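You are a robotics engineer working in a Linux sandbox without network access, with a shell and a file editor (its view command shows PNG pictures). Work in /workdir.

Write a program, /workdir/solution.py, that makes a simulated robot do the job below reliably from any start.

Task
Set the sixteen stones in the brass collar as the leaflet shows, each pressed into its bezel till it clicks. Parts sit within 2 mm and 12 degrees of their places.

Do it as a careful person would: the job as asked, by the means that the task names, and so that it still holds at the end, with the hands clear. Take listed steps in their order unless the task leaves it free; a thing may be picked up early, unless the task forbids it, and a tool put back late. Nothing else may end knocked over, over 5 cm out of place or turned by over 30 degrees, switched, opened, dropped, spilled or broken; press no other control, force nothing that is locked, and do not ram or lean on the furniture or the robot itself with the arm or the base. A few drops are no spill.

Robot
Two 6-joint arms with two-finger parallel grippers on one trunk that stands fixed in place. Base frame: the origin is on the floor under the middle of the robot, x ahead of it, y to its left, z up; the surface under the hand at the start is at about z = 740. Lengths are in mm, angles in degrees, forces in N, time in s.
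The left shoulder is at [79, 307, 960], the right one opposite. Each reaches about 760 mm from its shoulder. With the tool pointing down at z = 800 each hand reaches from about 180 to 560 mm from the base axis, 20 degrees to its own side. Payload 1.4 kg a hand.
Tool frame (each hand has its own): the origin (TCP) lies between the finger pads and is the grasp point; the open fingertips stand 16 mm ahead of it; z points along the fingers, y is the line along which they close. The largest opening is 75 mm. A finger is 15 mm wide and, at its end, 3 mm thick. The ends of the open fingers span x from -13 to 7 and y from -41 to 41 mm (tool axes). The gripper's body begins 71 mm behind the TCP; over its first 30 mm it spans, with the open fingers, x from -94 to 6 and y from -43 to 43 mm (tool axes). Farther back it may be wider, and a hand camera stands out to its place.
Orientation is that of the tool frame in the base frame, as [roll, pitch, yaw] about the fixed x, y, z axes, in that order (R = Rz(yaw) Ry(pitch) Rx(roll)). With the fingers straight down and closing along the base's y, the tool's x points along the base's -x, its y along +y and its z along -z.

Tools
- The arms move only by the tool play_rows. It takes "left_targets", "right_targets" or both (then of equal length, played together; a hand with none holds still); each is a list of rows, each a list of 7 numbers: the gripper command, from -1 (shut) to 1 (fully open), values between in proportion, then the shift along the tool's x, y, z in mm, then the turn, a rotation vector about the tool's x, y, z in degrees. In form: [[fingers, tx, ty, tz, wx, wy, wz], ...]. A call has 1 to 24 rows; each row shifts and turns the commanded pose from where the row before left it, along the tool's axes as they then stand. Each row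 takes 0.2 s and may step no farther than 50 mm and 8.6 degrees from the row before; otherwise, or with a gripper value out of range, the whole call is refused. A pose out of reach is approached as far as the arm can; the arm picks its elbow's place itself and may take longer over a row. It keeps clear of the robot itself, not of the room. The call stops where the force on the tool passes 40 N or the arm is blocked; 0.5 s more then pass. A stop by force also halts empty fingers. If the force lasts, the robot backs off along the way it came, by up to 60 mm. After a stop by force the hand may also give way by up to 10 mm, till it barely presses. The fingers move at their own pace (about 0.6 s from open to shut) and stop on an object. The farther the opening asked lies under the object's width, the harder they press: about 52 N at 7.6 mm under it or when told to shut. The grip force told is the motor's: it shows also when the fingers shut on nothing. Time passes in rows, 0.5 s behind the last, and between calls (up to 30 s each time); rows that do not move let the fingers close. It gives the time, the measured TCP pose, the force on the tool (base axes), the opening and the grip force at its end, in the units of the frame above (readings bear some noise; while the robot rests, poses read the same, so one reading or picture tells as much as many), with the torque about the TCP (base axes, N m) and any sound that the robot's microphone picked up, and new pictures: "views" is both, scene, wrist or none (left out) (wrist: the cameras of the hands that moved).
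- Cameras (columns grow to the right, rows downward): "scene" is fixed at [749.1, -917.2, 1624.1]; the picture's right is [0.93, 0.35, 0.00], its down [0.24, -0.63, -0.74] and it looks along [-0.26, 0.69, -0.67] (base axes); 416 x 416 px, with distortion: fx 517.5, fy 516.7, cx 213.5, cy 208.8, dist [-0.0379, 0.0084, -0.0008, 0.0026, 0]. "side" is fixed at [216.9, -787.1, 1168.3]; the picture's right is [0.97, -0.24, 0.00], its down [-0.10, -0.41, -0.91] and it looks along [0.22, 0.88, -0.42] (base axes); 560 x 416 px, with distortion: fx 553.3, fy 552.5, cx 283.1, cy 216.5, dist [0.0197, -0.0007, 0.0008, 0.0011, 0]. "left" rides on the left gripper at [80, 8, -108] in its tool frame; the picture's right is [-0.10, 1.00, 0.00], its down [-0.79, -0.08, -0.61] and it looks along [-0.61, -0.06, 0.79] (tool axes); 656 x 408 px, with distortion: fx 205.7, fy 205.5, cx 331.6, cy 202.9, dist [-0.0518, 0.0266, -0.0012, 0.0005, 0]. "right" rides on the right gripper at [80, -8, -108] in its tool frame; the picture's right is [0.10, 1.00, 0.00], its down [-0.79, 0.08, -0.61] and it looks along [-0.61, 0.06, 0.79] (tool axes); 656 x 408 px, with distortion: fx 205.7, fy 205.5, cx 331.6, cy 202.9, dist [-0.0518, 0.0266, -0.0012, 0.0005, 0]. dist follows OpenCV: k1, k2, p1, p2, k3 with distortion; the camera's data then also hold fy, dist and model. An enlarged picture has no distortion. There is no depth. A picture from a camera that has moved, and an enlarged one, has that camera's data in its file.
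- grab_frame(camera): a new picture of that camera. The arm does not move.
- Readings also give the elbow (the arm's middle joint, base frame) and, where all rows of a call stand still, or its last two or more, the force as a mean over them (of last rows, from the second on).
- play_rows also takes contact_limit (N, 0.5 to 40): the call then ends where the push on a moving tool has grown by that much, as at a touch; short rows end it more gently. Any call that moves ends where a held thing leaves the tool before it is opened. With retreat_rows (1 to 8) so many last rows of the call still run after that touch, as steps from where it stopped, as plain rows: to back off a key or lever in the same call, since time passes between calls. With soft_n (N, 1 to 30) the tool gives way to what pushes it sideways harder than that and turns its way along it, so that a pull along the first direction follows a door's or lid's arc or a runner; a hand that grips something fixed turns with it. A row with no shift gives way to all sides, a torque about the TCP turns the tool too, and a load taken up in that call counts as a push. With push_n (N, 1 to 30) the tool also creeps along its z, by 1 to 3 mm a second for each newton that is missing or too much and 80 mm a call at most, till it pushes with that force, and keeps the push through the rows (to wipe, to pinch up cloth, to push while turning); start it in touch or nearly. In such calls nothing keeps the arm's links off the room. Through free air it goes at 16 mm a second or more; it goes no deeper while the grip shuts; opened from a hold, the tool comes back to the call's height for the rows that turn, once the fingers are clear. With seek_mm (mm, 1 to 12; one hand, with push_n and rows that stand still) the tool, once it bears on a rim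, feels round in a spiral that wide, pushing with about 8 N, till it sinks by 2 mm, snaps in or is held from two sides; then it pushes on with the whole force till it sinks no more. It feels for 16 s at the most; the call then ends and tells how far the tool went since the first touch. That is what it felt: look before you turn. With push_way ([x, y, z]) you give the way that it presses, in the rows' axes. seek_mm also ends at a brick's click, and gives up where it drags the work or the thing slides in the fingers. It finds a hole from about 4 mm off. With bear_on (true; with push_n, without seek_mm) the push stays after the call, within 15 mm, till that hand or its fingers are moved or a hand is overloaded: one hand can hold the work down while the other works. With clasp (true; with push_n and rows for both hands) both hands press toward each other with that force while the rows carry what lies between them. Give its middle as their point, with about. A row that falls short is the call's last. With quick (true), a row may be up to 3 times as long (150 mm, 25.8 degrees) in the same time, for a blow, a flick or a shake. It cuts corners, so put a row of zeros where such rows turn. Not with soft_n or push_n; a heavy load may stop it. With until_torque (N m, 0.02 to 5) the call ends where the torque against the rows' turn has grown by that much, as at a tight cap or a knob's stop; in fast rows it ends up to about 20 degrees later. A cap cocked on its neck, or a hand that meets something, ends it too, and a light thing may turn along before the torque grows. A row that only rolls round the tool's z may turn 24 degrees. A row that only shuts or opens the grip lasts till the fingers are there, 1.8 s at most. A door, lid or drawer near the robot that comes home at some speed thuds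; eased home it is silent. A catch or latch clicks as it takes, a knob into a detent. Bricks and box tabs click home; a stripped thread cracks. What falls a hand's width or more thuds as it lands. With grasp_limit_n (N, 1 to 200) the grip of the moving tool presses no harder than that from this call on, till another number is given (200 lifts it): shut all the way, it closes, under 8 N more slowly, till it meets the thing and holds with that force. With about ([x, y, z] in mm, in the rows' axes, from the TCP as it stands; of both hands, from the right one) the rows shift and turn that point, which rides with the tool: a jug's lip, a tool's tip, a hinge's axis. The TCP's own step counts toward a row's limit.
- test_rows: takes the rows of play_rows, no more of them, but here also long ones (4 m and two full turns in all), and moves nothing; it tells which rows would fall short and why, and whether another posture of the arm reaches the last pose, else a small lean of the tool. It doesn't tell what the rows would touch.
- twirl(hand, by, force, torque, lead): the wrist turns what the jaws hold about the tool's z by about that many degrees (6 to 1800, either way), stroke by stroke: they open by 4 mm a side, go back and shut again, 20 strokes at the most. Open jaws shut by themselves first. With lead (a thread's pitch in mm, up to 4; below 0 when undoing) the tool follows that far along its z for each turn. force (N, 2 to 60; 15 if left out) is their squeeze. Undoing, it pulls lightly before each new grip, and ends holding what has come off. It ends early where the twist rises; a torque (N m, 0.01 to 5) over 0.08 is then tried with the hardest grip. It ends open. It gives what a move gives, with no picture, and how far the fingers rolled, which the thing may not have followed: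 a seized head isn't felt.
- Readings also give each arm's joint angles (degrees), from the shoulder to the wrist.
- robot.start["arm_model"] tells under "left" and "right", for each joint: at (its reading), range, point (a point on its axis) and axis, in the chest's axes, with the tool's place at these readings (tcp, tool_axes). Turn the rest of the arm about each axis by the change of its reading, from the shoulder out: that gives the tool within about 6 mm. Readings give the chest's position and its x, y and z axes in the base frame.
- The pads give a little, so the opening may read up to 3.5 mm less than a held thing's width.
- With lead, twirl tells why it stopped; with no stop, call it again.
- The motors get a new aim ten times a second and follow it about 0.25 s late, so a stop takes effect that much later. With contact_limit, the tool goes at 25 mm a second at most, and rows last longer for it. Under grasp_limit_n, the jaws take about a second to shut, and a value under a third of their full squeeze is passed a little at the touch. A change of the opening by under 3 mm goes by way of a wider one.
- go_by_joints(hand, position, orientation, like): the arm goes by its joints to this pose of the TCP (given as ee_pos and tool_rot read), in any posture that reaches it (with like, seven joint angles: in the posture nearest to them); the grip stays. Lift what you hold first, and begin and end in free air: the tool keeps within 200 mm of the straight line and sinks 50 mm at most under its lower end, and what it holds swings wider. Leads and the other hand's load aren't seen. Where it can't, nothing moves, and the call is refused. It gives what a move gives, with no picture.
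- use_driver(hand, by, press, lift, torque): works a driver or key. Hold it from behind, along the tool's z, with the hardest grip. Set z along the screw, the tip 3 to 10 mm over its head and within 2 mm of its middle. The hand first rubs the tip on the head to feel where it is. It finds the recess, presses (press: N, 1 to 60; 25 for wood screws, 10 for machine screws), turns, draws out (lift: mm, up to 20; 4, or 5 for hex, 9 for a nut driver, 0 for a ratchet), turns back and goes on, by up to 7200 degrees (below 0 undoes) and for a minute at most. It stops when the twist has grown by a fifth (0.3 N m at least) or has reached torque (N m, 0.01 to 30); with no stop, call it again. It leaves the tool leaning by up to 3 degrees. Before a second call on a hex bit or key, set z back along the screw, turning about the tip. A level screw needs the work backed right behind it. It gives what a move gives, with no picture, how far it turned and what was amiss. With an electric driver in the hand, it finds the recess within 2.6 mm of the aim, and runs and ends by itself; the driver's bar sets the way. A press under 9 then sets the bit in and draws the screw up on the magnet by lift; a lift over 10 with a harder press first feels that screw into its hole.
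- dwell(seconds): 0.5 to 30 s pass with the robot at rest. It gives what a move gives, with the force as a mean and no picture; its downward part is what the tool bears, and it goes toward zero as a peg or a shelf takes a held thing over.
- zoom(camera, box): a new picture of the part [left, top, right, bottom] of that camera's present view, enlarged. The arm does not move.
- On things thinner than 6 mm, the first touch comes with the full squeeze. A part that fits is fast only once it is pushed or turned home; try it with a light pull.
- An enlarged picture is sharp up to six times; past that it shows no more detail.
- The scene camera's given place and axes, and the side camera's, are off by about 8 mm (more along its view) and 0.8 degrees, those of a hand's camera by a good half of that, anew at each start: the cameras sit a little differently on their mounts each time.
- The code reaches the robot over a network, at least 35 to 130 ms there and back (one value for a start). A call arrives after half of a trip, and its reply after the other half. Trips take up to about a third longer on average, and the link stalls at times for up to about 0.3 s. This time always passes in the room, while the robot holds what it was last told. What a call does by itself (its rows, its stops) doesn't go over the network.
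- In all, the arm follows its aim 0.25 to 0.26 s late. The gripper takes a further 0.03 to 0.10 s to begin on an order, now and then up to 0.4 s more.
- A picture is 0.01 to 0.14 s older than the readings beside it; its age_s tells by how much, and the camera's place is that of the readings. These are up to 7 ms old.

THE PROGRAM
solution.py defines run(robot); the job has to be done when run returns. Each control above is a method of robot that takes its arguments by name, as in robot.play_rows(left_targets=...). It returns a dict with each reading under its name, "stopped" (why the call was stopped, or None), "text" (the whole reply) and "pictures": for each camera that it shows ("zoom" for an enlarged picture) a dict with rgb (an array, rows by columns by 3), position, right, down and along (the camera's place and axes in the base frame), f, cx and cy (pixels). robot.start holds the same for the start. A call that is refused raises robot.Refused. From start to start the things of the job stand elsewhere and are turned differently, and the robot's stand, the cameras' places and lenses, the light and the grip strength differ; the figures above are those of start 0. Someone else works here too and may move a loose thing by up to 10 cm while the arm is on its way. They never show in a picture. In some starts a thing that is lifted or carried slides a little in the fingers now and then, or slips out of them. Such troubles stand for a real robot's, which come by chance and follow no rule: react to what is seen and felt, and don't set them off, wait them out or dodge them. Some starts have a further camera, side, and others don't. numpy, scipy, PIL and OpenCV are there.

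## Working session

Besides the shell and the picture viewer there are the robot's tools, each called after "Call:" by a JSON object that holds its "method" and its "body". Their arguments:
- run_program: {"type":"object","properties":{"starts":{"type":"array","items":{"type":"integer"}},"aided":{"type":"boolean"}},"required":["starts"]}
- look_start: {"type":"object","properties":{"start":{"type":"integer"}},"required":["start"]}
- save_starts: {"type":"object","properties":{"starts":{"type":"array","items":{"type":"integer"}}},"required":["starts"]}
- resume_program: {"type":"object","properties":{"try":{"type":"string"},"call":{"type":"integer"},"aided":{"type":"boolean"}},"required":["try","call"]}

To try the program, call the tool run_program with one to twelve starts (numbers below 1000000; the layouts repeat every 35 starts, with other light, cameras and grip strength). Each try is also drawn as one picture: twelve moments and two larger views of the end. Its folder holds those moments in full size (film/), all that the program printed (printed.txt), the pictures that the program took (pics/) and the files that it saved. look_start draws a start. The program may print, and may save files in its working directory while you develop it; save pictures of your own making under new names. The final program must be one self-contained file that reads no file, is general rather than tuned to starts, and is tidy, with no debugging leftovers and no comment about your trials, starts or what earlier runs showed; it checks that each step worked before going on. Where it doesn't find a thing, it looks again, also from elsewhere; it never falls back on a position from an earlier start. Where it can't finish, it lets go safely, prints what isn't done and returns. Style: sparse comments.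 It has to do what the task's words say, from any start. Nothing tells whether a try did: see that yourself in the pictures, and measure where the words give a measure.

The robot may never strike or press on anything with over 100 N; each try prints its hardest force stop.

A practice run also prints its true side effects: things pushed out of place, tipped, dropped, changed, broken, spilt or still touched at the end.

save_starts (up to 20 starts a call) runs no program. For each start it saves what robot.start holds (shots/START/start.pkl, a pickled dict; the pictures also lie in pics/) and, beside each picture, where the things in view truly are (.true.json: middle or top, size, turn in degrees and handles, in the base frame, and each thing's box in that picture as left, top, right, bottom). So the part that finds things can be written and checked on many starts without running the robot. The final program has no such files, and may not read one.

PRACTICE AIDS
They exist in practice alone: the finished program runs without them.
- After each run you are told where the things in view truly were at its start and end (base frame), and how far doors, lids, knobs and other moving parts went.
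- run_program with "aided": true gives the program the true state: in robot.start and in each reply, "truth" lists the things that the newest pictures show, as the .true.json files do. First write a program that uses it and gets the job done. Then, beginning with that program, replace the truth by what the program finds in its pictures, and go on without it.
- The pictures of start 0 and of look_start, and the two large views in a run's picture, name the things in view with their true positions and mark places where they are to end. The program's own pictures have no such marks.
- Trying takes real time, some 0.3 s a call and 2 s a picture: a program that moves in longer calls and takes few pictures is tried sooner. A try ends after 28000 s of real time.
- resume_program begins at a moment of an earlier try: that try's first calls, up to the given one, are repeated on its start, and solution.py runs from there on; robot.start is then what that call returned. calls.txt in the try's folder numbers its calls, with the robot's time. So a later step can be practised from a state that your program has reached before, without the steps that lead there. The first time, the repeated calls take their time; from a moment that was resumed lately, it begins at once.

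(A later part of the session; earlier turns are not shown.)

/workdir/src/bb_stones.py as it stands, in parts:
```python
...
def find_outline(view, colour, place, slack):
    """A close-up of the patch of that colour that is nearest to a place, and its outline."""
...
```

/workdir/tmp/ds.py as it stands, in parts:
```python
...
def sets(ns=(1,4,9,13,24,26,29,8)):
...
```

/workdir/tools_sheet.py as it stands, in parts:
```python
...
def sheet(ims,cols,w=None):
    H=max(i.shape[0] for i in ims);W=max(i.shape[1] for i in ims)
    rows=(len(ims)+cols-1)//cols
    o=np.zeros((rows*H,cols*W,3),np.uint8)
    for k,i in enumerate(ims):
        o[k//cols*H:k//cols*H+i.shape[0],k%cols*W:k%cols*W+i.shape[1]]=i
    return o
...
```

```bash
cd /workdir; cat src/b_vision.py; cat src/bb_stones.py
```

```text
# ---------------------------------------------------------------- pictures

DETAIL = 7.0


def camera_pose(picture):
    axes = np.column_stack([picture['right'], picture['down'], picture['along']])
    return frame(Rotation.from_matrix(axes).as_matrix(), picture['position'])


class View:
    """An undistorted picture with its camera's pose and the solids that hide parts of it."""

    def __init__(self, picture, pose, screens=()):
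        self.rgb, self.f, self.pose = picture['rgb'], picture['f'], pose
        self.centre = np.array([picture['cx'], picture['cy']])
        self.hidden = self.cover(screens)

    def project(self, points, pose=None):
        pose = self.pose if pose is None else pose
        local = (points - pose[:3, 3]) @ pose[:3, :3]
        return local[..., :2] / np.maximum(local[..., 2:], 5) * self.f + self.centre

    def rays(self, pixels):
        flat = (np.asarray(pixels, float) - self.centre) / self.f
        return unit(np.concatenate([flat, np.ones_like(flat[..., :1])], -1) @ self.pose[:3, :3].T)

    def on_level(self, pixels, z):
        rays = self.rays(pixels)
        return self.pose[:3, 3] + rays * (z - self.pose[2, 3]) / np.minimum(rays[..., 2:], -1e-3)

    def scale(self, point):
        return self.f / ((point - self.pose[:3, 3]) @ self.pose[:3, 2])

    def cover(self, solids):
        mask = np.zeros(self.rgb.shape[:2], np.uint8)
        for solid in solids:
            hull = cv2.convexHull(self.project(solid).astype(np.float32))
            cv2.fillConvexPoly(mask, np.round(hull * 8).astype(np.int32), 1, shift=3)
        return mask

    def closeup(self, point, span):
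        """What the camera would show, at DETAIL pixels to the millimetre, if it faced the point."""
        along = unit(point - self.pose[:3, 3])
        right = unit(np.cross(along, [0, 1e-3, 1]))
        size = int(span * DETAIL)
        lens = {'rgb': np.zeros((size, size, 3)), 'f': DETAIL * norm(point - self.pose[:3, 3]), 'cx': size / 2, 'cy': size / 2}
        near = View(lens, frame(np.column_stack([right, np.cross(along, right), along]), self.pose[:3, 3]))
        pixels = self.project(self.pose[:3, 3] + 100 * near.rays(np.stack(np.meshgrid(range(size), range(size)), -1)))
        near.rgb, near.hidden = sample(self.rgb, pixels), sample(self.hidden, pixels, 1)
        return near


def sample(image, pixels, outside=None):
    border = {'borderMode': cv2.BORDER_REPLICATE} if outside is None else {'borderValue': outside}
    return cv2.remap(image, pixels.astype(np.float32), None, cv2.INTER_LINEAR, **border)


def blurred(image, sigma):
    return cv2.GaussianBlur(image.astype(np.float32), (0, 0), sigma)


def peaks(slopes, offsets):
    """Where each row of slopes is highest, between its samples, and how high."""
    rows = np.arange(len(slopes))
    best = slopes[:, 1:-1].argmax(1) + 1
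    before, top, after = (slopes[rows, best + step] for step in (-1, 0, 1))
    between = np.clip((before - after) / np.minimum(2 * (before - 2 * top + after), -1e-6), -1, 1)
    return offsets[best] + between * (offsets[1] - offsets[0]), top


def brassiness(rgb):
    smooth = blurred(rgb, .8)
    return (smooth[..., 0] - smooth[..., 2]) / (smooth[..., 0] + smooth[..., 2] + 30)


def find_collar(view, guess, spread, turns):
    """Best match of the collar's plan round a guessed pose: the score and the pose."""
    pitch, half = 1.5, 150
    axis = np.arange(-half - spread, half + spread, pitch)
    ground = np.stack([*np.meshgrid(axis, axis), np.full((len(axis),) * 2, 2.0)], -1)
    pixels = view.project(apply(guess, ground))
    plan = np.clip(sample(brassiness(view.rgb), pixels, 0), 0, .25)
    best = (-1, guess)
    for turn in turns:
        pattern = np.zeros((int(2 * half / pitch),) * 2, np.float32)
        for solid in CUPS + LINKS:
            corners = ((solid @ rot_about(2, turn).T)[:, :2] + half) / pitch
            cv2.fillConvexPoly(pattern, np.round(cv2.convexHull(corners.astype(np.float32)) * 8).astype(np.int32), 1, shift=3)
        _, score, _, corner = cv2.minMaxLoc(cv2.matchTemplate(plan, blurred(pattern, 1), cv2.TM_CCOEFF_NORMED))
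        if score > best[0]:
            best = score, guess @ frame(rot_about(2, turn), [*(np.array(corner) * pitch - spread), 0])
    return best


def align_to_collar(view, slack, stones=(), least=40):
    """Corrects the view's pose by the bezels' edges; returns their middle, or None if they don't fit."""
    brass = blurred(view.rgb, .8) @ np.float32([2, 0, -1.5]) / 400
    blocked = cv2.dilate(view.hidden | view.cover(stones), np.ones((7, 7), np.uint8)).astype(np.float32)
    start = view.pose
    if slack > 1:
        pad = int(slack * view.scale(COLLAR_MIDDLE)) + 2
        shape = view.cover(CUPS + LINKS)
        pattern = blurred(shape, 2) - blurred(shape, 10)
        seen = np.clip(brassiness(view.rgb), 0, .25)
        seen = cv2.copyMakeBorder((seen - blurred(seen, 10)) * (1 - blocked), *[pad] * 4, cv2.BORDER_CONSTANT)
        u, v = np.array(cv2.minMaxLoc(cv2.matchTemplate(seen, pattern, cv2.TM_CCORR))[3]) - pad
        middle = (np.array(view.rgb.shape[1::-1]) / 2)
        now, then = view.rays([middle + [u, v], middle])
        view.pose = nudged(view.pose, np.r_[0, 0, 0, np.degrees(np.cross(now, then))], view.pose[:3, 3])
    for reach in (10, 7, 5, 3, 3) if slack > 10 else (6, 3, 3):
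        points, pixels, normals = [], [], []
        for cup in CUPS:
            flat = view.project(cup).astype(np.float32)
            rim = cv2.convexHull(flat, returnPoints=False)[:, 0]
            along = np.roll(flat[rim], -1, 0) - np.roll(flat[rim], 1, 0) + 1e-6
            points.append(cup[rim]), pixels.append(flat[rim]), normals.append(unit(along[:, ::-1] * [1, -1]))
        points, pixels, normals = map(np.vstack, (points, pixels, normals))
        offsets = np.arange(-reach, reach + .1, .5)
        lines = pixels[:, None] + normals[:, None] * offsets[:, None]
        across = sample(brass, lines)
        found, strength = peaks(across[:, :-2] - across[:, 2:], offsets[1:-1])
        metal = sample(view.cover(CUPS + LINKS).astype(np.float32), lines[:, offsets > 2])
        good = (strength > .03) & (metal.max(1) < .5) & (sample(blocked, lines, 1).max(1) == 0)
        if good.sum() < least:
            break
        points, normals, edges = points[good], normals[good], (pixels + normals * found[:, None])[good]
        middle = points.mean(0)

        def misfit(step):
            gaps = ((view.project(points, nudged(view.pose, step, middle)) - edges) * normals).sum(1)
            return np.r_[gaps, step * [.1, .1, .1, .5, .5, .5]]

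        fit = least_squares(misfit, np.zeros(6), loss='cauchy', f_scale=reach / 6, max_nfev=12)
        view.pose = nudged(view.pose, fit.x, middle)
    else:
        view.quality = good.sum(), np.median(np.abs(fit.fun))  #D
        if np.median(np.abs(fit.fun)) < .6:
            return middle
    view.pose = start
    return None


def finger_ends(view):
    """The fingertips' outer edges on the plane of their near faces, for a view posed in the hand's frame."""
    light = blurred(view.rgb.max(2), .7)
    dark = light < (np.percentile(light, 30) + np.percentile(light, 1)) / 2
    _, labels = cv2.connectedComponents(dark.astype(np.uint8))
    widths = np.bincount(labels[-1])[1:]
    if (widths > 30).sum() < 2:
        return None
    eye, faces = view.pose[:3, 3], []
    for label in np.argsort(widths)[-2:] + 1:
        rays = view.rays(np.argwhere(labels == label)[:, ::-1])
        faces.append(eye - rays * eye[0] / rays[:, :1])
    ends = []
    for face, outer in zip(sorted(faces, key=lambda face: face[:, 1].mean()), (6, 94)):
        top = np.sort(face[:, 2])[-4:].mean()
        ends.append([0, np.percentile(face[face[:, 2] > top - 2.5, 1], outer), top])
    return np.array(ends)


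# ---------------------------------------------------------------- stones in pictures

def tint(rgb, colour, scale):
    """Above 0 where a picture, at that many pixels to the millimetre, looks like such a stone."""
    red, green, blue = np.moveaxis(np.log(blurred(rgb, .6 + .1 * scale) + 12), -1, 0)
    warm, yellow = red - green, green - blue
    if colour == 'white':
        light = np.logaddexp(blue, red - 1.2)
        coarse = blurred(cv2.resize(light, None, fx=1 / scale, fy=1 / scale, interpolation=cv2.INTER_AREA), 1)
        ring = cv2.circle(np.zeros((35, 35), np.uint8), (17, 17), 17, 1)
        around = cv2.resize(cv2.erode(cv2.dilate(coarse, ring), np.ones((15, 15))), light.shape[::-1])
        return np.min([light - around - .07, .3 - yellow, yellow + .15, .22 - abs(warm)], 0)
    if colour == 'orange':
        return np.min([yellow - .64, .75 - warm, 2 * (warm - .14 - .1 * yellow)], 0)
    return {'red': warm - .4 - .3 * np.maximum(yellow, 0), 'teal': -warm - .35, 'blue': -yellow - .28}[colour]


def patches(mask, scale):
    """Centres and areas of the stone-sized patches of a mask."""
    def disc(size):
        return cv2.getStructuringElement(cv2.MORPH_ELLIPSE, (int(size * scale) | 1,) * 2)

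    mask = cv2.morphologyEx(mask.astype(np.uint8), cv2.MORPH_CLOSE, disc(2))
    _, _, stats, centres = cv2.connectedComponentsWithStats(cv2.morphologyEx(mask, cv2.MORPH_OPEN, disc(6)))
    areas = stats[1:, cv2.CC_STAT_AREA] / scale ** 2
    return [(centre, area) for centre, area in zip(centres[1:], areas) if 50 < area < 1200]


def spot_stones(view):
    """Colours and rough places of what may be stones."""
    scale, found = 1.5, []
    ground = np.stack(np.meshgrid(*[np.arange(*span, 1 / scale) for span in AREA.T], [0.0]), -1)[:, :, 0]
    pixels = view.project(ground)
    plan = sample(view.rgb, pixels)
    seen = (sample(view.hidden, pixels, 1) == 0) & (unit(view.pose[:3, 3] - ground)[..., 2] > .5)
    seen &= (ground[..., :2] < EASEL[0]).any(-1) | (ground[..., :2] > EASEL[1]).any(-1)
    for colour in SHAPES:
        for centre, area in patches((tint(plan, colour, scale) > 0) & seen, scale):
            pixel = view.project(np.r_[AREA[0] + centre / scale, 0])
            place = view.on_level(pixel, HALF_HEIGHT)
            found.append((colour, place if level_at(place) == 0 else view.on_level(pixel, TABLE + HALF_HEIGHT)))
    return found


def best_loop(scores, stiffness):
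    """One column for each row of a closed band, with high scores and few jumps."""
    count, columns = len(scores), np.arange(scores.shape[1])
    jumps = stiffness * np.abs(columns[:, None] - columns) ** 1.5
    total, sources = np.zeros(len(columns)), []
    for row in np.vstack([scores[count // 2:], scores, scores[:count // 2]]):
        options = total - jumps
        sources.append(options.argmax(1))
        total = options.max(1) + row
    path = [total.argmax()]
    for source in sources[:0:-1]:
        path.append(source[path[-1]])
    return np.array(path[::-1][count - count // 2:][:count])


def hull_sides(pixels):
    corners = cv2.convexHull(pixels.astype(np.float32))[:, 0].astype(float)
    sides = np.roll(corners, -1, 0) - corners
    return corners, sides, unit(sides[:, ::-1] * [1, -1] + 1e-12)


def trace(view, colour, guess, reach):
    """Points of a stone's outline in a close-up, within reach of the hull of guessed pixels."""
    corners, sides, _ = hull_sides(guess)
    ends = np.r_[0, np.cumsum(norm(sides, axis=1))]
    steps = np.linspace(0, ends[-1], 96, endpoint=False)
    ring = np.column_stack([np.interp(steps, ends, np.r_[axis, axis[0]]) for axis in corners.T])
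    normals = unit((np.roll(ring, -2, 0) - np.roll(ring, 2, 0))[:, ::-1] * [1, -1])
    offsets = np.arange(-int(reach * DETAIL) - 2, int(reach * DETAIL) + 3.0)
    lines = ring[:, None] + normals[:, None] * offsets[:, None]
    free = sample(blurred(view.hidden, 2.5), lines, 1) < .02
    across = sample(np.log(blurred(view.rgb, .8) + 25), lines)
    edges = norm(np.gradient(across, axis=1), axis=2) * free
    inside = np.clip(sample(tint(view.rgb, colour, DETAIL), lines) / .1, -1, 1) * free
    inside = np.where(inside < 0, inside * (.15 if colour == 'white' else .5), inside)
    path = best_loop((np.sqrt(edges / .1) + np.cumsum(inside, 1) / DETAIL)[:, 2:-2], .06) + 2
    rows, near = np.arange(len(path))[:, None], path[:, None] + np.arange(-2, 3)
    shift, strength = peaks(edges[rows, near], np.arange(-2.0, 3))
    return (ring + normals * (offsets[path] + shift)[:, None])[free[rows, near].all(1) & (strength > .015)]


def find_outline(view, colour, place, slack):
    """A close-up of the patch of that colour that is nearest to a place, and its outline."""
    wide = view.closeup(place, 2 * slack + 40)
    centres = [centre for centre, _ in patches((tint(wide.rgb, colour, DETAIL) > 0) & (wide.hidden == 0), DETAIL)]
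    centre = min(centres, key=lambda centre: norm(centre - wide.centre), default=None)
    if centre is None or norm(centre - wide.centre) > slack * DETAIL:
        return None
    for _ in range(2):
        place = wide.pose[:3, 3] + wide.rays(centre) * norm(place - wide.pose[:3, 3])
        wide = view.closeup(place, 44)
        edges = trace(wide, colour, wide.centre + circle(48) * 10.5 * DETAIL, 7)
        if len(edges) < 40:
            return None
        centre = (edges.min(0) + edges.max(0)) / 2
    return wide, edges


def outline_gaps(view, edges, points):
    """How far edge pixels lie outside the outline of a convex solid, in millimetres."""
    corners, _, normals = hull_sides(view.project(points))
    return (edges @ normals.T - (corners * normals).sum(1)).max(1) / DETAIL + EDGE_BIAS


def fit_outlines(outlines, shape, pose, turns, shifts):
    """Fits one turn, and a shift for each outline; the rows of turns and shifts are likely steps.

    Returns the pose in each outline's view, and the misfit.
    """
    def poses(amounts):
        turn = amounts[:len(turns)] @ turns
        return [nudged(pose, np.r_[part @ shifts, turn], pose[:3, 3])
                for part in amounts[len(turns):].reshape(len(outlines), -1)]

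    def misfit(amounts):
        gaps = [outline_gaps(*seen, apply(moved, BODY[shape])) for seen, moved in zip(outlines, poses(amounts))]
        return np.concatenate(gaps + [amounts * .15])

    amounts = np.zeros(len(turns) + len(shifts) * len(outlines))
    for scale in (1.0, .15):
        fit = least_squares(misfit, amounts, lambda x: approx_fprime(x, misfit, .003), loss='cauchy', f_scale=scale,
                            max_nfev=12, ftol=1e-3)
        amounts = fit.x
    return poses(amounts), np.sqrt(2 * fit.cost / len(fit.fun))


def orientations(shape):
    tilts = [(tilt, way) for tilt in range(0, 181, 15)
             for way in np.linspace(0, 360, int(24 * np.sin(np.radians(tilt))) + 1, endpoint=False)]
    tilt, way, spin = np.array([(*lean, spin) for lean in tilts for spin in range(0, SYMMETRY[shape] or 1, 15)]).T
    return rot_about(2, way) @ rot_about(1, tilt) @ rot_about(2, spin)


def tilt_of(pose):
    return np.degrees(np.arccos(np.clip(pose[..., 2, 2], -1, 1)))


def identify(outlines, colour):
    """Misfits, shapes and poses that may explain the outlines, the likeliest first."""
    place = meeting_point(outlines)
    ways = circle(24)
    centring = np.eye(len(ways)) - ways @ ways.T * 2 / len(ways)
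    results = []
    for shape in SHAPES[colour]:
        rotations = orientations(shape)
        costs = 0
        for view, edges in outlines:
            seen = (edges @ ways.T).max(0) / view.scale(place)
            extents = (BODY[shape][::2] @ (np.swapaxes(rotations, 1, 2) @ view.pose[:3, :2] @ ways.T)).max(1)
            costs = costs + np.abs((extents - seen) @ centring).mean(1) / len(outlines)
        tilts = tilt_of(rotations)
        for low, high in ((0, 1), (1, 50), (50, 130), (130, 181)):
            best = np.where((tilts >= low) & (tilts < high), costs, 99).argmin()
            if costs[best] < 1.2:
                turns = np.diag([15, 15, 15.0])[2 if low == 0 else 0:]
                poses, misfit = fit_outlines(outlines, shape, frame(rotations[best], place), turns, np.eye(3) * 4)
                results.append((misfit, shape, np.mean(poses, 0)))
    return sorted(results, key=lambda result: result[0])


def meeting_point(outlines):
    """Where the lines of sight to the outlines' middles come nearest to each other."""
    weights, sums = 0, 0
    for view, edges in outlines:
        ray = view.rays((edges.min(0) + edges.max(0)) / 2)
        across = np.eye(3) - .98 * np.outer(ray, ray)
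        weights, sums = weights + across, sums + across @ (view.pose[:3, 3] + ray * view.f / DETAIL)
    return np.linalg.solve(weights, sums)


EDGE_BIAS = 0.07
```

```bash
cd /workdir; cat src/c_arm.py; cat src/d_setup.py
```

```text
# ---------------------------------------------------------------- an arm

SHUT = 0.0
# joint offsets, shift and turn of the collar, shift and turn of the camera on its mount
ERROR_SIZES = np.array([1, 1, 1, 3, 3, 3, 30, 30, 3, 3, 6, 6, 6, .5, .5, .5])
SHAKE = np.array([.35, 1, -1, 1, 1, 1])


class Arm:
    def __init__(self, robot, side, collar):
        self.robot, self.side, self.reply = robot, side, robot.start
        self.sign = 1 if side == 'left' else -1
        self.foot = frame(position=np.array(robot.start['chest position']) + [60, 300 * self.sign, 0])
        self.aim = self.reading()
        self.gap = self.reply[side + '_finger_gap']
        self.lens = robot.start['pictures'][side]
        self.given_mount = inv(self.foot @ self.aim) @ camera_pose(self.lens)
        self.collar, self.sightings = collar, []
        self.tip_seen = apply(inv(self.given_mount), TIP)[0]
        self.adopt(np.zeros(len(ERROR_SIZES)))

    # -- what the readings mean

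    def model(self, errors):
        world = inv(self.collar @ frame(rot_about(2, errors[9]), errors[6:9])) @ self.foot
        mount = frame(position=errors[10:13]) @ self.given_mount @ frame(rot(errors[13:16]))
        return errors[:6], world, mount

    def adopt(self, errors):
        self.errors = errors
        self.offsets, self.world, self.mount = self.model(errors)
        self.tip = frame(position=apply(self.mount, self.tip_seen)[0])
        self.eye = inv(self.tip) @ self.mount

    def learn(self, view, middle):
        """Refits the joint and camera errors, given a view whose pose the collar has shown."""
        self.sightings.append((view.angles, view.pose, middle))
        angles, poses, middles = map(np.array, zip(*self.sightings))
        weights = 200 / np.maximum(norm(poses[:, :3, 3] - middles, axis=1, keepdims=True), 200)

        def misfit(errors):
            offsets, world, mount = self.model(errors)
            wrong = world @ forward(angles + offsets) @ mount @ inv(poses)
            shifts = apply(wrong, middles[:, None])[:, 0] - middles
            return np.r_[(np.c_[shifts, 3 * rotvec(wrong[:, :3, :3])] * weights).ravel() / .7, errors / ERROR_SIZES]

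        fit = least_squares(misfit, self.errors, loss='soft_l1', x_scale=ERROR_SIZES, max_nfev=20)
        self.adopt(fit.x)
        self.residual = fit.fun[:-len(ERROR_SIZES)].reshape(-1, 6) * .7 / weights / [1, 1, 1, 3, 3, 3]  #D

    def reading(self):
        angles = self.reply[self.side + '_tool_rot']
        rotation = Rotation.from_euler('xyz', angles, degrees=True).as_matrix()
        return inv(self.foot) @ frame(rotation, self.reply[self.side + '_ee_pos'])

    def hand_at(self, angles):
        return self.world @ forward(angles + self.offsets) @ self.tip

    def hand(self):
        return self.hand_at(inverse(self.reading())[0])

    def joints(self, hand):
        return inverse(inv(self.world) @ hand @ inv(self.tip))[0] - self.offsets

    def ease(self, hand):
        """How far poses lie within the arm's limits, in degrees; below 0 they are out of reach."""
        angles, spare = inverse(inv(self.world) @ hand @ inv(self.tip))
        base, shoulder, elbow, wrist, yaw, roll = np.moveaxis(angles - self.offsets, -1, 0)
        limits = [elbow - 34, 160 - elbow, 84 - abs(wrist), 80 - abs(yaw), 113 - abs(roll), 75 - abs(base)]
        return np.where(spare > 0, np.min(limits, 0), -99)

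    def opening(self):
        return self.reply[self.side + '_finger_gap']

    # -- moving

    def play(self, path, rest=0, **options):
        """Runs through a list of joint angles; tells whether all of it was done."""
        grip, rows = float(np.clip(self.gap / 37.5 - 1, -1, 1)), []
        for angles in path:
            goal = forward(angles)
            shift, turn = goal[:3, 3] - self.aim[:3, 3], rotvec(self.aim[:3, :3].T @ goal[:3, :3])
            count = int(max(norm(shift) / 49.5, norm(turn) / 8.5)) + 1
            for _ in range(count):
                step = shift @ self.aim[:3, :3] / count
                rows.append([grip, *step.tolist(), *(turn / count).tolist()])
                self.aim = self.aim @ frame(rot(turn / count), step)
        rows += [[grip] + [0.0] * 6] * rest
        for first in range(0, len(rows), 24):
            self.reply = self.robot.play_rows(**{self.side + '_targets': rows[first:first + 24]}, **options)
            if self.reply['stopped'] or 'out of reach' in self.reply['text']:
                log('  stop', self.side, self.reply['stopped'], [x for x in self.reply['text'].split('\n') if 'reach' in x])  #D
                self.aim = self.reading()
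                return False
        return True

    def route(self, hands, pace=1.0):
        """Joint angles, row by row, for a smooth way from the present aim through the poses."""
        corners = [inverse(self.aim)[0]] + [self.joints(hand) for hand in hands]
        parts, dense = np.linspace(0, 1, 41)[1:], [corners[:1]]
        for start, end in zip(corners, corners[1:]):
            poses = self.hand_at(start + np.outer(parts, end - start))
            first, last = self.hand_at(np.array([start, end]))[:, :3, 3]
            line = first + np.outer(parts, last - first)
            if norm(last - first) < 80 and np.abs(end - start).max() < 25:
                poses[:, :3, 3] = line
            poses[:, 2, 3] = np.maximum(poses[:, 2, 3], line[:, 2])
            dense.append(self.joints(poses))
        dense = np.vstack(dense)
        tools = forward(dense)
        steps = inv(tools[:-1]) @ tools[1:]
        cost = np.maximum(norm(steps[:, :3, 3], axis=1) / 45, norm(rotvec(steps[:, :3, :3]), axis=1) / 8)
        done = np.r_[0, np.cumsum(cost + 1e-9)]
        count = int(done[-1] * np.pi / 2 / pace + 2.5)
        marks = done[-1] * (1 - np.cos(np.pi * np.arange(1, count + 1) / count)) / 2
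        return np.column_stack([np.interp(marks, done, joint) for joint in dense.T])

    def move(self, *hands, pace=1.0, rest=1, settle=0.0):
        """With settle, a fading shake of that many degrees frees the joints from their friction."""
        path = list(self.route(hands, pace))
        if settle:
            count = 6 + int(10 * settle)
            path += [path[-1] + SHAKE * settle * (1 - i / count) * (-1) ** i for i in range(count + 1)]
        done = self.play(path, 0 if settle else rest)
        if settle or norm(self.reading()[:3, 3] - self.aim[:3, 3]) > 9:
            self.aim = self.reading()
        return done

    def travel(self, goal, level=45.0, **options):
        """Up, across and down, with the fingertips at least that high on the way."""
        here = self.hand_at(inverse(self.aim)[0])
        ways = [raised(pose, level - pose[2, 3]) for pose in (here, goal) if pose[2, 3] < level - 1]
        return self.move(*ways, goal, **options)

    def set_gap(self, gap, rest=2, **options):
        self.gap = gap
        return self.play([], rest, **options)

    def downward(self):
        return (-self.hand()[2, :3]).tolist()

    # -- seeing

    def look(self, target, width):
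        """A picture about that many millimetres wide round a point."""
        local = apply(inv(self.hand() @ self.eye), np.asarray(target, float))[0]
        picture = enlarge(self.robot, self.side, self.lens, local, width)
        angles = inverse(inv(self.foot) @ camera_pose(picture) @ inv(self.given_mount))[0]
        hand = self.hand_at(angles)
        view = View(picture, hand @ self.eye,
                    [apply(hand, piece) for piece in finger_pieces(self.opening()) + [GRIPPER_BODY]])
        view.angles = angles
        return view

    def viewpoints(self, target, distances):
        """Hand poses in reach that show a point clear of the fingers."""
        bearing = np.degrees(np.arctan2(*(target - self.world[:3, 3])[1::-1]))
        options = grid(np.arange(-100, 101, 20) + bearing, range(-30, 46, 15), (-.6, 0, .6), (.15, .4), distances)
        heading, tilt, aside, ahead, distance = options.T
        rotations = pointing(heading, tilt)
        spot = self.eye[:3, 3] + unit(np.c_[-ahead, aside, np.ones_like(ahead)]) * distance[:, None]
        hands = frame(rotations, target - np.einsum('nij,nj->ni', rotations, spot))
        points = apply(hands, np.vstack(finger_pieces(75) + [GRIPPER_BODY, CAMERA_BOX]))
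        clear = (points[..., 2].min(1) > 44) & (points[..., 0].max(1) < 70)
        own = (hands[:, 0, 3] - self.world[0, 3] > 170) & (self.sign * (hands[:, 1, 3] - self.world[1, 3]) > -420)
        return hands[clear & own & (self.ease(hands) > 3)]


def enlarge(robot, camera, lens, local, width):
    """Zooms in on a point that is given in the camera's frame."""
    size = np.array(lens['rgb'].shape[1::-1])
    box = size * np.clip(width * lens['f'] / local[2] / size[0], 1 / 6, 1)
    centre = local[:2] / local[2] * lens['f'] + [lens['cx'], lens['cy']]
    corner = np.clip(centre - box / 2, 0, size - box)
    return robot.zoom(camera=camera, box=[int(v) for v in (*corner, *(corner + box))])['pictures']['zoom']


# ---------------------------------------------------------------- getting one's bearings

class Trouble(Exception):
    pass


def beside(arm, ahead, outward, height, heading=0.0, tilt=0.0):
    """A hand pose given from the arm's foot, mirrored for the right arm."""
    pose = frame(pointing(heading * arm.sign, tilt), [ahead, outward * arm.sign, 0])
    pose = arm.world @ pose
    pose[2, 3] = height
    return pose


def park(arm):
    arm.travel(beside(arm, 190, 170, 120, 40), 70)


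def calibrate_tips(arm):
    """Finds the fingertips in the camera's frame; two openings give their distance."""
    eye, local = arm.eye[:3, 3], apply(inv(arm.eye), np.array([-2.0, 0, -1]))[0]
    for aside in (100, 30, 170, -40, 230, 65, 135, 0):
        arm.travel(frame(pointing(0, 0), [-300, aside * arm.sign, 45]), 70)
        ends, gaps = [], []
        for gap in (68, 10):
            arm.set_gap(gap, 5)
            ends.append(finger_ends(View(enlarge(arm.robot, arm.side, arm.lens, local, 115), arm.eye)))
            gaps.append(arm.opening())
        if any(end is None for end in ends):
            log('tips none')  #D
            continue
        (wide, narrow), middles = np.diff(ends, axis=1)[:, 0], np.mean(ends, 1)
        scale = (gaps[0] - gaps[1]) / (wide[1] - narrow[1])
        log('tips', arm.side, middles.ravel(), scale, wide, narrow * scale - [0, gaps[1], 0])  #D
        if abs(scale - 1) < .3 and norm(middles[0] - middles[1]) < 1 and abs(wide[2]) < 3.5:
            arm.tip_seen = apply(inv(arm.eye), eye + (middles.mean(0) - eye) * scale)[0]
            return arm.adopt(arm.errors)
    raise Trouble(f'the {arm.side} fingertips are not to be made out')


def sight_collar(arm, slack):
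    view = arm.look(COLLAR_MIDDLE, 300)
    before = view.pose  #D
    middle = align_to_collar(view, slack, least=150)
    if middle is not None:
        arm.learn(view, middle)
        log(' sight', view.angles, view.quality, apply(view.pose @ inv(before), middle)[0] - middle) if 0 else 0  #D
    else:  #D
        log(' sight failed', view.angles, getattr(view, 'quality', None))  #D
    return middle is not None


def locate_collar(arm, guess, spread):
    for ahead, outward, heading in ((300, -170, -15), (380, -280, 0), (380, -40, -30), (300, -330, 20)):
        arm.collar = guess
        arm.adopt(arm.errors)
        arm.travel(beside(arm, ahead, outward, 230, heading, 35), rest=2)
        score, pose = find_collar(arm.look(COLLAR_MIDDLE, 350 + 2 * spread), np.eye(4), spread, range(-24, 25, 4))
        log('collar', score, (arm.collar @ pose)[:3, 3], rotvec(pose[:3, :3]))  #D
        arm.collar = guess @ pose
        arm.adopt(arm.errors)
        if score > .4 and sight_collar(arm, 25):
            return
    raise Trouble('the collar is not to be found')


def calibrate_joints(arm):
    """Looks at the collar from postures that differ as much as can be."""
    hands = arm.viewpoints(COLLAR_MIDDLE, (210, 260, 320, 380))
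    postures = arm.joints(hands) * [2, 2, 2, 1.5, 2, 1]
    chosen = [0]
    for _ in range(11):
        chosen.append(norm(postures[:, None] - postures[chosen[1:] or chosen], axis=2).min(1).argmax())
    chosen = chosen[1:]
    while chosen:
        now = inverse(arm.aim)[0]
        nearest = min(chosen, key=lambda i: np.abs(arm.joints(hands[i]) - now).max())
        chosen.remove(nearest)
        arm.travel(hands[nearest], 70, rest=2)
        sight_collar(arm, 30 if len(arm.sightings) < 5 else 12)
    log('errors', arm.errors, 'rms', np.sqrt((arm.residual ** 2).mean(0)), 'tip', arm.tip[:3, 3] - TIP, 't', arm.reply['time'])  #D
    if len(arm.sightings) < 6:
        raise Trouble(f'the {arm.side} hand sees too little of the collar')


def calibrated_arms(robot):
    guess, spread = frame(position=[630, 0, 752]), 220
    arms = [Arm(robot, side, guess) for side in ('left', 'right')]
    park(arms[1])
    for arm in arms:
        locate_collar(arm, guess, spread)
        calibrate_tips(arm)
        calibrate_joints(arm)
        park(arm)
        guess, spread = arm.foot @ inv(arm.world), 50
    return arms
```

```bash
cd /workdir; cat dev.py exp.py solution.py sh.py tools_sheet.py; cat tmp/ds.py tmp/t7.py; cat tmp/old_track.py
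```

```text
import sys,glob,os,pickle,time
import numpy as np
np.set_printoptions(suppress=True,precision=2,linewidth=220)
_log=[None]
def log(*a):
    if os.getcwd()=='/workdir': print(*a);return
    if _log[0] is None or _log[0].closed: _log[0]=open('log.txt','a')
    print(*a,file=_log[0],flush=True)
for _f in sorted(glob.glob('/workdir/src/*.py')): exec(compile(open(_f).read(),_f,'exec'))
from dev import *
def load(robot,path):
    arms=[]
    for d in pickle.load(open(path,'rb')):
        a=Arm.__new__(Arm);a.__dict__.update(d);a.robot=robot;a.reply=robot.start;arms.append(a)
    return arms
def sounds(a): return [x for x in a.reply['text'].split('\n') if not x.startswith(('left_','right_','time','chest'))]
def F(a): return a.reply[a.side+'_contact_force']
def show(view,solids,name):
    im=np.ascontiguousarray(view.rgb[...,::-1])
    for X in solids: cv2.polylines(im,[np.round(cv2.convexHull(view.project(X).astype(np.float32))*8).astype(np.int32)],True,(255,0,255),1,cv2.LINE_AA,3)
    cv2.imwrite(name+'.png',im)
FLAT=np.array([[3,0,0,0,0,0],[0,3,0,0,0,0],[0,0,0,0,0,8.]])
def grasp_pose(pose,heading,tilt,back,height):
    return frame(pointing(heading,tilt),pose[:3,3]+rot_about(2,heading)@[-back,0,height-6])
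def servo(a,goal,tol=.7,n=3,amp=.8):
    for i in range(n):
        a.move(goal,settle=amp);e=a.hand()[:3,3]-goal[:3,3];log('  servo',e)
        if norm(e)<tol: break
def pick(a,shape,pose,heading,tilt,back,height,tag):
    a.gap=(22 if shape in('large','teardrop') else 16)+16
    a.travel(raised(grasp_pose(pose,heading,tilt,back,height),18),settle=.8)
    v=a.look(pose[:3,3],100);p,e=track_stone(v,shape,pose,FLAT,(4,3,1.5,.8,.5));log('hover',p[:3,3]-pose[:3,3],rotvec(p[:3,:3]@pose[:3,:3].T),e);pose=p
    servo(a,grasp_pose(pose,heading,tilt,back,height),1.0,2)
    v=a.look(pose[:3,3],80);p,e=track_stone(v,shape,pose,FLAT);log('down',p[:3,3]-pose[:3,3],rotvec(p[:3,:3]@pose[:3,:3].T),e);pose=p
    show(v,[apply(p,BODY[shape])],tag+'_down')
    a.set_gap(0,4);log('gap',a.opening(),a.reply[a.side+'_gripper_force'])
    v=a.look(pose[:3,3],80);p,e=track_stone(v,shape,pose,FLAT);log('shut',p[:3,3]-pose[:3,3],rotvec(p[:3,:3]@pose[:3,:3].T),e);pose=p
    held=inv(a.hand())@pose;log('held',held[:3,3])
    a.move(raised(a.hand(),35))
    return inhand(a,shape,held,tag+'_lift')
def hand_freedom(hand,s=1):
    x,y,z=hand[:3,:3].T;O=np.zeros(3)
    return np.array([np.r_[x*s,O],np.r_[y*.5,O],np.r_[z*s,O],np.r_[O,y*4*s],np.r_[O,0,0,2]])
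def inhand(a,shape,held,tag,v=None):
    pose=a.hand()@held
    if v is None: v=a.look(pose[:3,3],80)
    hand=v.pose@inv(a.eye);pose=hand@held
    ray=unit(pose[:3,3]-v.pose[:3,3]);up=np.cross(ray,hand[:3,1]);O=np.zeros(3)
    fr=np.array([np.r_[up*2,O],np.r_[hand[:3,1],O],np.r_[O,hand[:3,1]*4],np.r_[O,0,0,2]])
    p,e=track_stone(v,shape,pose,fr);log(tag,p[:3,3]-pose[:3,3],rotvec(p[:3,:3]@pose[:3,:3].T),round(e,3),'gap',a.opening())
    show(v,[apply(p,BODY[shape])],tag)
    return inv(hand)@p
def sight(a,bez,held,tag,filled):
    v=a.look(bez.seat[:3,3],190);hand=v.pose@inv(a.eye);before=v.pose
    m=align_to_collar(v,4,[apply(hand@held,BODY[bez.shape])]+[apply(b.seat,BODY[b.shape]) for b in filled])
    fix=v.pose@inv(before);log(tag,'pnp',getattr(v,'quality',None),apply(fix,bez.seat[:3,3])[0]-bez.seat[:3,3],rotvec(fix[:3,:3]))
    held=inhand(a,bez.shape,held,tag,v);st=fix@hand@held
    log(tag,'stone',st[:3,3]-bez.seat[:3,3],'tilt',rotvec(st[:3,:3]@rot_about(2,-np.degrees(np.arctan2(st[1,0],st[0,0])))),'yaw',np.degrees(np.arctan2(st[1,0],st[0,0])).round(1))
    show(v,CUPS+[apply(st,BODY[bez.shape])],tag)
    return held,fix,st
def jac(q):
    T=forward(q);J=[]
    for e in np.eye(6):
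        U=forward(q+e*.01);J.append(np.r_[(U[:3,3]-T[:3,3])/1000,np.radians(rotvec(U[:3,:3]@T[:3,:3].T))]/np.radians(.01))
    return np.array(J).T
def torque(a):
    q=inverse(a.reading())[0];return jac(q).T@np.r_[F(a),a.reply[a.side+'_moment']]
def state(a): return inverse(a.aim)[0]-inverse(a.reading())[0],torque(a)
def cmd(a): return a.hand_at(inverse(a.aim)[0])
def pick2(a,shape,pose,heading,tilt,back,tag):
    a.gap=(20 if shape in('large','teardrop') else 15)+16
    a.travel(raised(grasp_pose(pose,heading,tilt,back,0),7),settle=.8)
    v=a.look(pose[:3,3],100);p,e=track_stone(v,shape,pose,FLAT,(4,3,1.5,.8,.5));log('hover',p[:3,3]-pose[:3,3],e);pose=p
    g=grasp_pose(pose,heading,tilt,back,0);q=a.joints(g);S=np.eye(6)[1]
    a.play([q+S*s for s in(-.5,-.2,.1,.4,.6)]);log('touch',a.hand()[:3,3]-g[:3,3],F(a))
    a.play([q+S*s for s in(.8,1.0)]);log('touch',a.hand()[:3,3]-g[:3,3],F(a))
    a.set_gap(0,4);log('gap',a.opening(),a.hand()[:3,3]-g[:3,3])
    v=a.look(pose[:3,3],80);hand=v.pose@inv(a.eye);pose=raised(pose,hand[2,3]+6-pose[2,3])
    p,e=track_stone(v,shape,pose,FLAT,(4,2.5,1.5,.8,.5));held=inv(hand)@p;log('held',p[:3,3]-hand[:3,3],held[:3,3],e);show(v,[apply(p,BODY[shape])],tag+'_shut')
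    a.move(raised(g,30))
    return inhand(a,shape,held,tag+'_lift')
def align(a,fix,held,goal,n=14):
    o=[]
    for i in range(n):
        e=goal[:3,3]-(fix@a.hand()@held)[:3,3];o.append(e)
        if norm(e[:2])<.4 and abs(e[2])<2: break
        step=np.r_[e[:2]*.8,np.sign(e[2])*max(abs(e[2])-1,0)*.6]
        a.play([a.joints(frame(position=step)@cmd(a))])
    log('align',i,np.round(np.array(o).T,1))
import sys; sys.path.insert(0,'/workdir')
from exp import *
def framed(eyes,target,spots,width):
    local=apply(inv(eyes),np.vstack([target,spots]));flat=local[...,:2]/np.maximum(local[...,2:],1)
    half=width/2/local[:,:1,2:]*[1,.62]
    inside=(abs(flat[:,1:]-flat[:,:1])<half*.92).all(-1)&(abs(flat[:,1:])<[1.45,.9]).all(-1)
    free=(flat[:,1:,1]<-.18)|(abs(flat[:,1:,0])>.25+flat[:,1:,1])
    steep=unit(eyes[:,None,:3,3]-spots)[...,2]
    return inside&free&(steep>.65),steep
def run(robot):
    out=dict(survey=[],close=[],truth={})
    def note(r):
        for t in r.get('truth',[]): out['truth'][t['name'],tuple(t['centre'])]=t
    note(robot.start)
    arms=calibrated_arms(robot)
    for a in arms: a.gap=0
    W=arms[0].foot@inv(arms[0].world);out['collar']=W;log('t',a.reply['time'],W[:3,3],(a.foot@inv(a.world))[:3,3])
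    pickle.dump([{k:v for k,v in a.__dict__.items() if k not in('robot','reply')} for a in arms],open('arms.pkl','wb'))
    S=grid(np.arange(*AREA[:,0],20),np.arange(*AREA[:,1],20),[0])
    S=S[~((S[:,0]>100)&(abs(S[:,1])<220))]
    for a in arms:
        spots=S[S[:,1]*a.sign>-15];spots=spots[spots[:,0]>a.world[0,3]+130]
        while len(spots):
            first=spots[0];best=(0,)
            near=spots[norm(spots-first,axis=1)<200]
            target=near.mean(0)
            hands=a.viewpoints(target,(230,300,370))
            if len(hands):
                ok,steep=framed(hands@a.eye,target,spots,420)
                score=(ok*steep).sum(1)+30*ok[:,0]-.1*abs(a.joints(hands)-inverse(a.aim)[0]).max(1)
                k=score.argmax()
            if not len(hands) or not ok[k].any(): spots=spots[1:];continue
            a.travel(hands[k],70,rest=2);v=a.look(target,420);v.side=a.side;out['survey'].append(v)
            seen=ok[k];seen[0]=True;spots=spots[~seen]
        for key,t in list(out['truth'].items()):
            if 'stone' not in t['name']: continue
            p=np.array(t['centre'])-[round((W[0,3]-586)/50)*50+586,round((W[1,3]-6)/50)*50+6,752]
            if p[1]*a.sign<0: continue
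            hands=a.viewpoints(p,(150,190));V=[]
            if not len(hands): hands=a.viewpoints(p,(230,280))
            rays=unit((hands@a.eye)[:,:3,3]-p);prev=None
            for j in range(2):
                score=-abs(rays[:,2]-.68)*3-.01*abs(a.joints(hands)-inverse(a.aim)[0]).max(1)
                if prev is not None: score-=np.maximum(rays@prev,.5)*3
                k=score.argmax();prev=rays[k]
                a.travel(hands[k],45,rest=2);v=a.look(p,90);v.side=a.side;V.append(v)
            out['close'].append((t,V))
        park(a)
    out['arms']=[{k:v for k,v in a.__dict__.items() if k not in('robot','reply')} for a in arms]
    log('t',a.reply['time'])
    pickle.dump(out,open('set.pkl','wb'))
import sys,cv2,glob,os
from tools_sheet import sheet
d=sys.argv[1];cols=int(sys.argv[2]);sc=float(sys.argv[3])
if d=='last': d=sorted(glob.glob('runs/*'))[-1]
ims=[]
for n in sys.argv[4:]:
    for f in sorted(glob.glob(f'{d}/{n}.png')+glob.glob(f'{d}/{n}.jpg')):
        im=cv2.resize(cv2.imread(f),None,fx=sc,fy=sc,interpolation=cv2.INTER_AREA);cv2.putText(im,os.path.basename(f)[:-4],(3,14),0,.5,(0,255,0),1);ims.append(im)
cv2.imwrite('tmp/a.png',sheet(ims,cols));print(len(ims))
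import pickle,sys,cv2,numpy as np
def sheet(ims,cols,w=None):
    H=max(i.shape[0] for i in ims);W=max(i.shape[1] for i in ims)
    rows=(len(ims)+cols-1)//cols
    o=np.zeros((rows*H,cols*W,3),np.uint8)
    for k,i in enumerate(ims):
        o[k//cols*H:k//cols*H+i.shape[0],k%cols*W:k%cols*W+i.shape[1]]=i
    return o
if __name__=='__main__':
    for g in range(3):
        ims=[]
        for n in range(g*12,min(35,g*12+12)):
            s=pickle.load(open(f'shots/{n}/start.pkl','rb'))
            im=s['pictures']['scene']['rgb'][...,::-1].copy()
            cv2.putText(im,str(n),(5,25),0,0.9,(0,0,255),2)
            ims.append(im)
        cv2.imwrite(f'tmp/scene{g}.png',sheet(ims,4))
    for n in range(35):
        s=pickle.load(open(f'shots/{n}/start.pkl','rb'))
        print(n,[(c,p['rgb'].shape[:2],round(p['f']),np.round(p['position']).tolist()) for c,p in s['pictures'].items() if c in('scene','side')],[(c,p['rgb'].shape[:2],round(p['f'])) for c,p in s['pictures'].items() if c in('left','right')])
import sys; sys.path.insert(0,'/workdir')
from dev import *
from tools_sheet import sheet
C=pickle.load(open('/workdir/data/collars.pkl','rb'))
def sets(ns=(1,4,9,13,24,26,29,8)):
    for n in ns:
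        D=pickle.load(open(f'/workdir/data/set{n}.pkl','rb'));D['n']=n
        for t in [t for t,_ in D['close']]+list(D['truth'].values()):
            if 'stone' not in t['name']: continue
            t['p']=np.array(t['centre'])-[*C[n][:2],752];w=t['name'].split();t['shape']=w[0];t['colour']=w[-2]
        D['stones']=[t for t in D['truth'].values() if 'stone' in t['name']]
        yield D
from ds import *
ims=[];rng=np.random.default_rng(0);R=[];t0=time.time();verbose=len(sys.argv)>1
for D in sets():
    for t,V in D['close']:
        O=[find_outline(v,t['colour'],t['p']+rng.normal(size=3)*[3,3,1],20) for v in V]
        if any(o is None for o in O): print(D['n'],t['name'],'no outline');continue
        res=identify(O,t['colour'])
        if not res: print(D['n'],t['name'],'no fit');continue
        m,s,p=res[0];tl=tilt_of(p)
        good=[r for r in res if r[1]==t['shape'] and abs(tilt_of(r[2])-t['tilt'])<14];bad=[r for r in res if not(r[1]==t['shape'] and abs(tilt_of(r[2])-t['tilt'])<40)]
        g=good[0][0] if good else 9;b=bad[0][0] if bad else 9
        flat=[r for r in res if r[1]==t['shape'] and tilt_of(r[2])<.5]
        R.append((g,b,t['tilt'],flat[0][0] if flat else 9,*(p[:3,3]-t['p'])))
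        if b<g*1.35 or t['tilt']>3 or g>.12:
            print(D['n'],t['name'],'tilt',t['tilt'],'|',[(round(r[0],3),r[1][:2],int(tilt_of(r[2]))) for r in res[:4]].__repr__().replace('np.float64',''))
        if b<g*1.35 or g>.12:
            for v,e in O:
                im=v.rgb[...,::-1].copy()
                for q in e: cv2.circle(im,np.round(q*8).astype(int),6,(255,0,255),-1,cv2.LINE_AA,3)
                im=im[44:-44,44:-44].copy();cv2.putText(im,f"{D['n']} t{t['tilt']}",(2,12),0,.45,(0,255,0),1);ims.append(im)
R=np.array(R);print(len(R),'good',np.percentile(R[:,0],[10,50,90]),'ratio',np.percentile(R[:,1]/R[:,0],[0,5,10,50]),'flat/free',np.percentile((R[:,3]/R[:,0])[R[:,2]<3],[50,90,100]),'pos',R[:,4:].mean(0),R[:,4:].std(0),(time.time()-t0)/len(R))
cv2.imwrite('/workdir/tmp/a.png',sheet(ims[:28],7))
def silhouette_edges(view, points, reach):
    """Edges near the outline of a convex solid: pixels, outward normals and strengths."""
    hull = cv2.convexHull(view.project(points).astype(np.float32))[:, 0]
    sides = np.roll(hull, -1, 0) - hull
    ends = np.r_[0, np.cumsum(norm(sides, axis=1))]
    steps = np.linspace(0, ends[-1], 72, endpoint=False)
    index = np.searchsorted(ends, steps, 'right') - 1
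    along = unit(sides[index] + 1e-9)
    pixels, normals = hull[index] + along * (steps - ends[index])[:, None], along[:, ::-1] * [1, -1]
    offsets = np.arange(-reach, reach + .1, .5)
    lines = pixels[:, None] + normals[:, None] * offsets[:, None]
    across = sample(np.log(blurred(view.rgb, .7) + 25), lines)
    found, strength = peaks(norm(across[:, :-2] - across[:, 2:], axis=2), offsets[1:-1])
    free = sample(view.hidden.astype(np.float32), lines, 1).max(1) == 0
    return (pixels + normals * found[:, None])[free], normals[free], strength[free]


def track_stone(view, shape, pose, freedom, reaches=(2.5, 1.5, .8, .5)):
    """Fits a stone's pose to one view. freedom's rows are the steps that it may well have made."""
    body, scale = BODY[shape], view.scale(pose[:3, 3])
    amounts = np.zeros(len(freedom))

    def moved(amounts):
        return nudged(pose, amounts @ freedom, pose[:3, 3])

    for reach in reaches:
        edges, normals, _ = silhouette_edges(view, apply(moved(amounts), body), max(reach * scale, 2.5))
        if len(edges) < 15:
            return pose, np.inf

        def misfit(amounts):
            extent = (view.project(apply(moved(amounts), body)) @ normals.T).max(0)
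            return np.r_[(extent - (edges * normals).sum(1) - EDGE_BIAS) / scale, amounts * .25]

        fit = least_squares(misfit, amounts, loss='cauchy', f_scale=reach / 3, max_nfev=10)
        amounts = fit.x
    return moved(amounts), np.median(np.abs(fit.fun[:len(edges)]))


EDGE_BIAS = 0.5
```

View /workdir/start0/pics/000_scene.png

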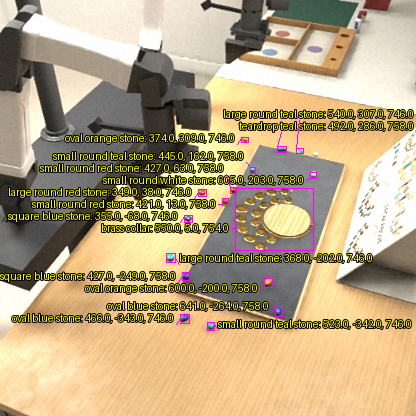

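```bash
cd /workdir/tmp; cat > t8.py <<'E'
from ds import *
ims=[];rng=np.random.default_rng(0)
for D in sets((4,9,24)):
    for t,V in D['close']:
        v=V[0]
        o=find_outline(v,t['colour'],t['p'],20)
        if o is None: continue
        im=o[0].rgb[...,::-1].copy()[44:-44,44:-44]
        im=(255*(im/255.)**.7).astype(np.uint8)
        cv2.putText(im,f"{D['n']} {t['shape']} t{t['tilt']}",(2,12),0,.45,(0,255,0),1);ims.append(im)
cv2.imwrite('a.png',sheet(ims[:48],8))
E
python t8.py
```

```text
(no output)
```

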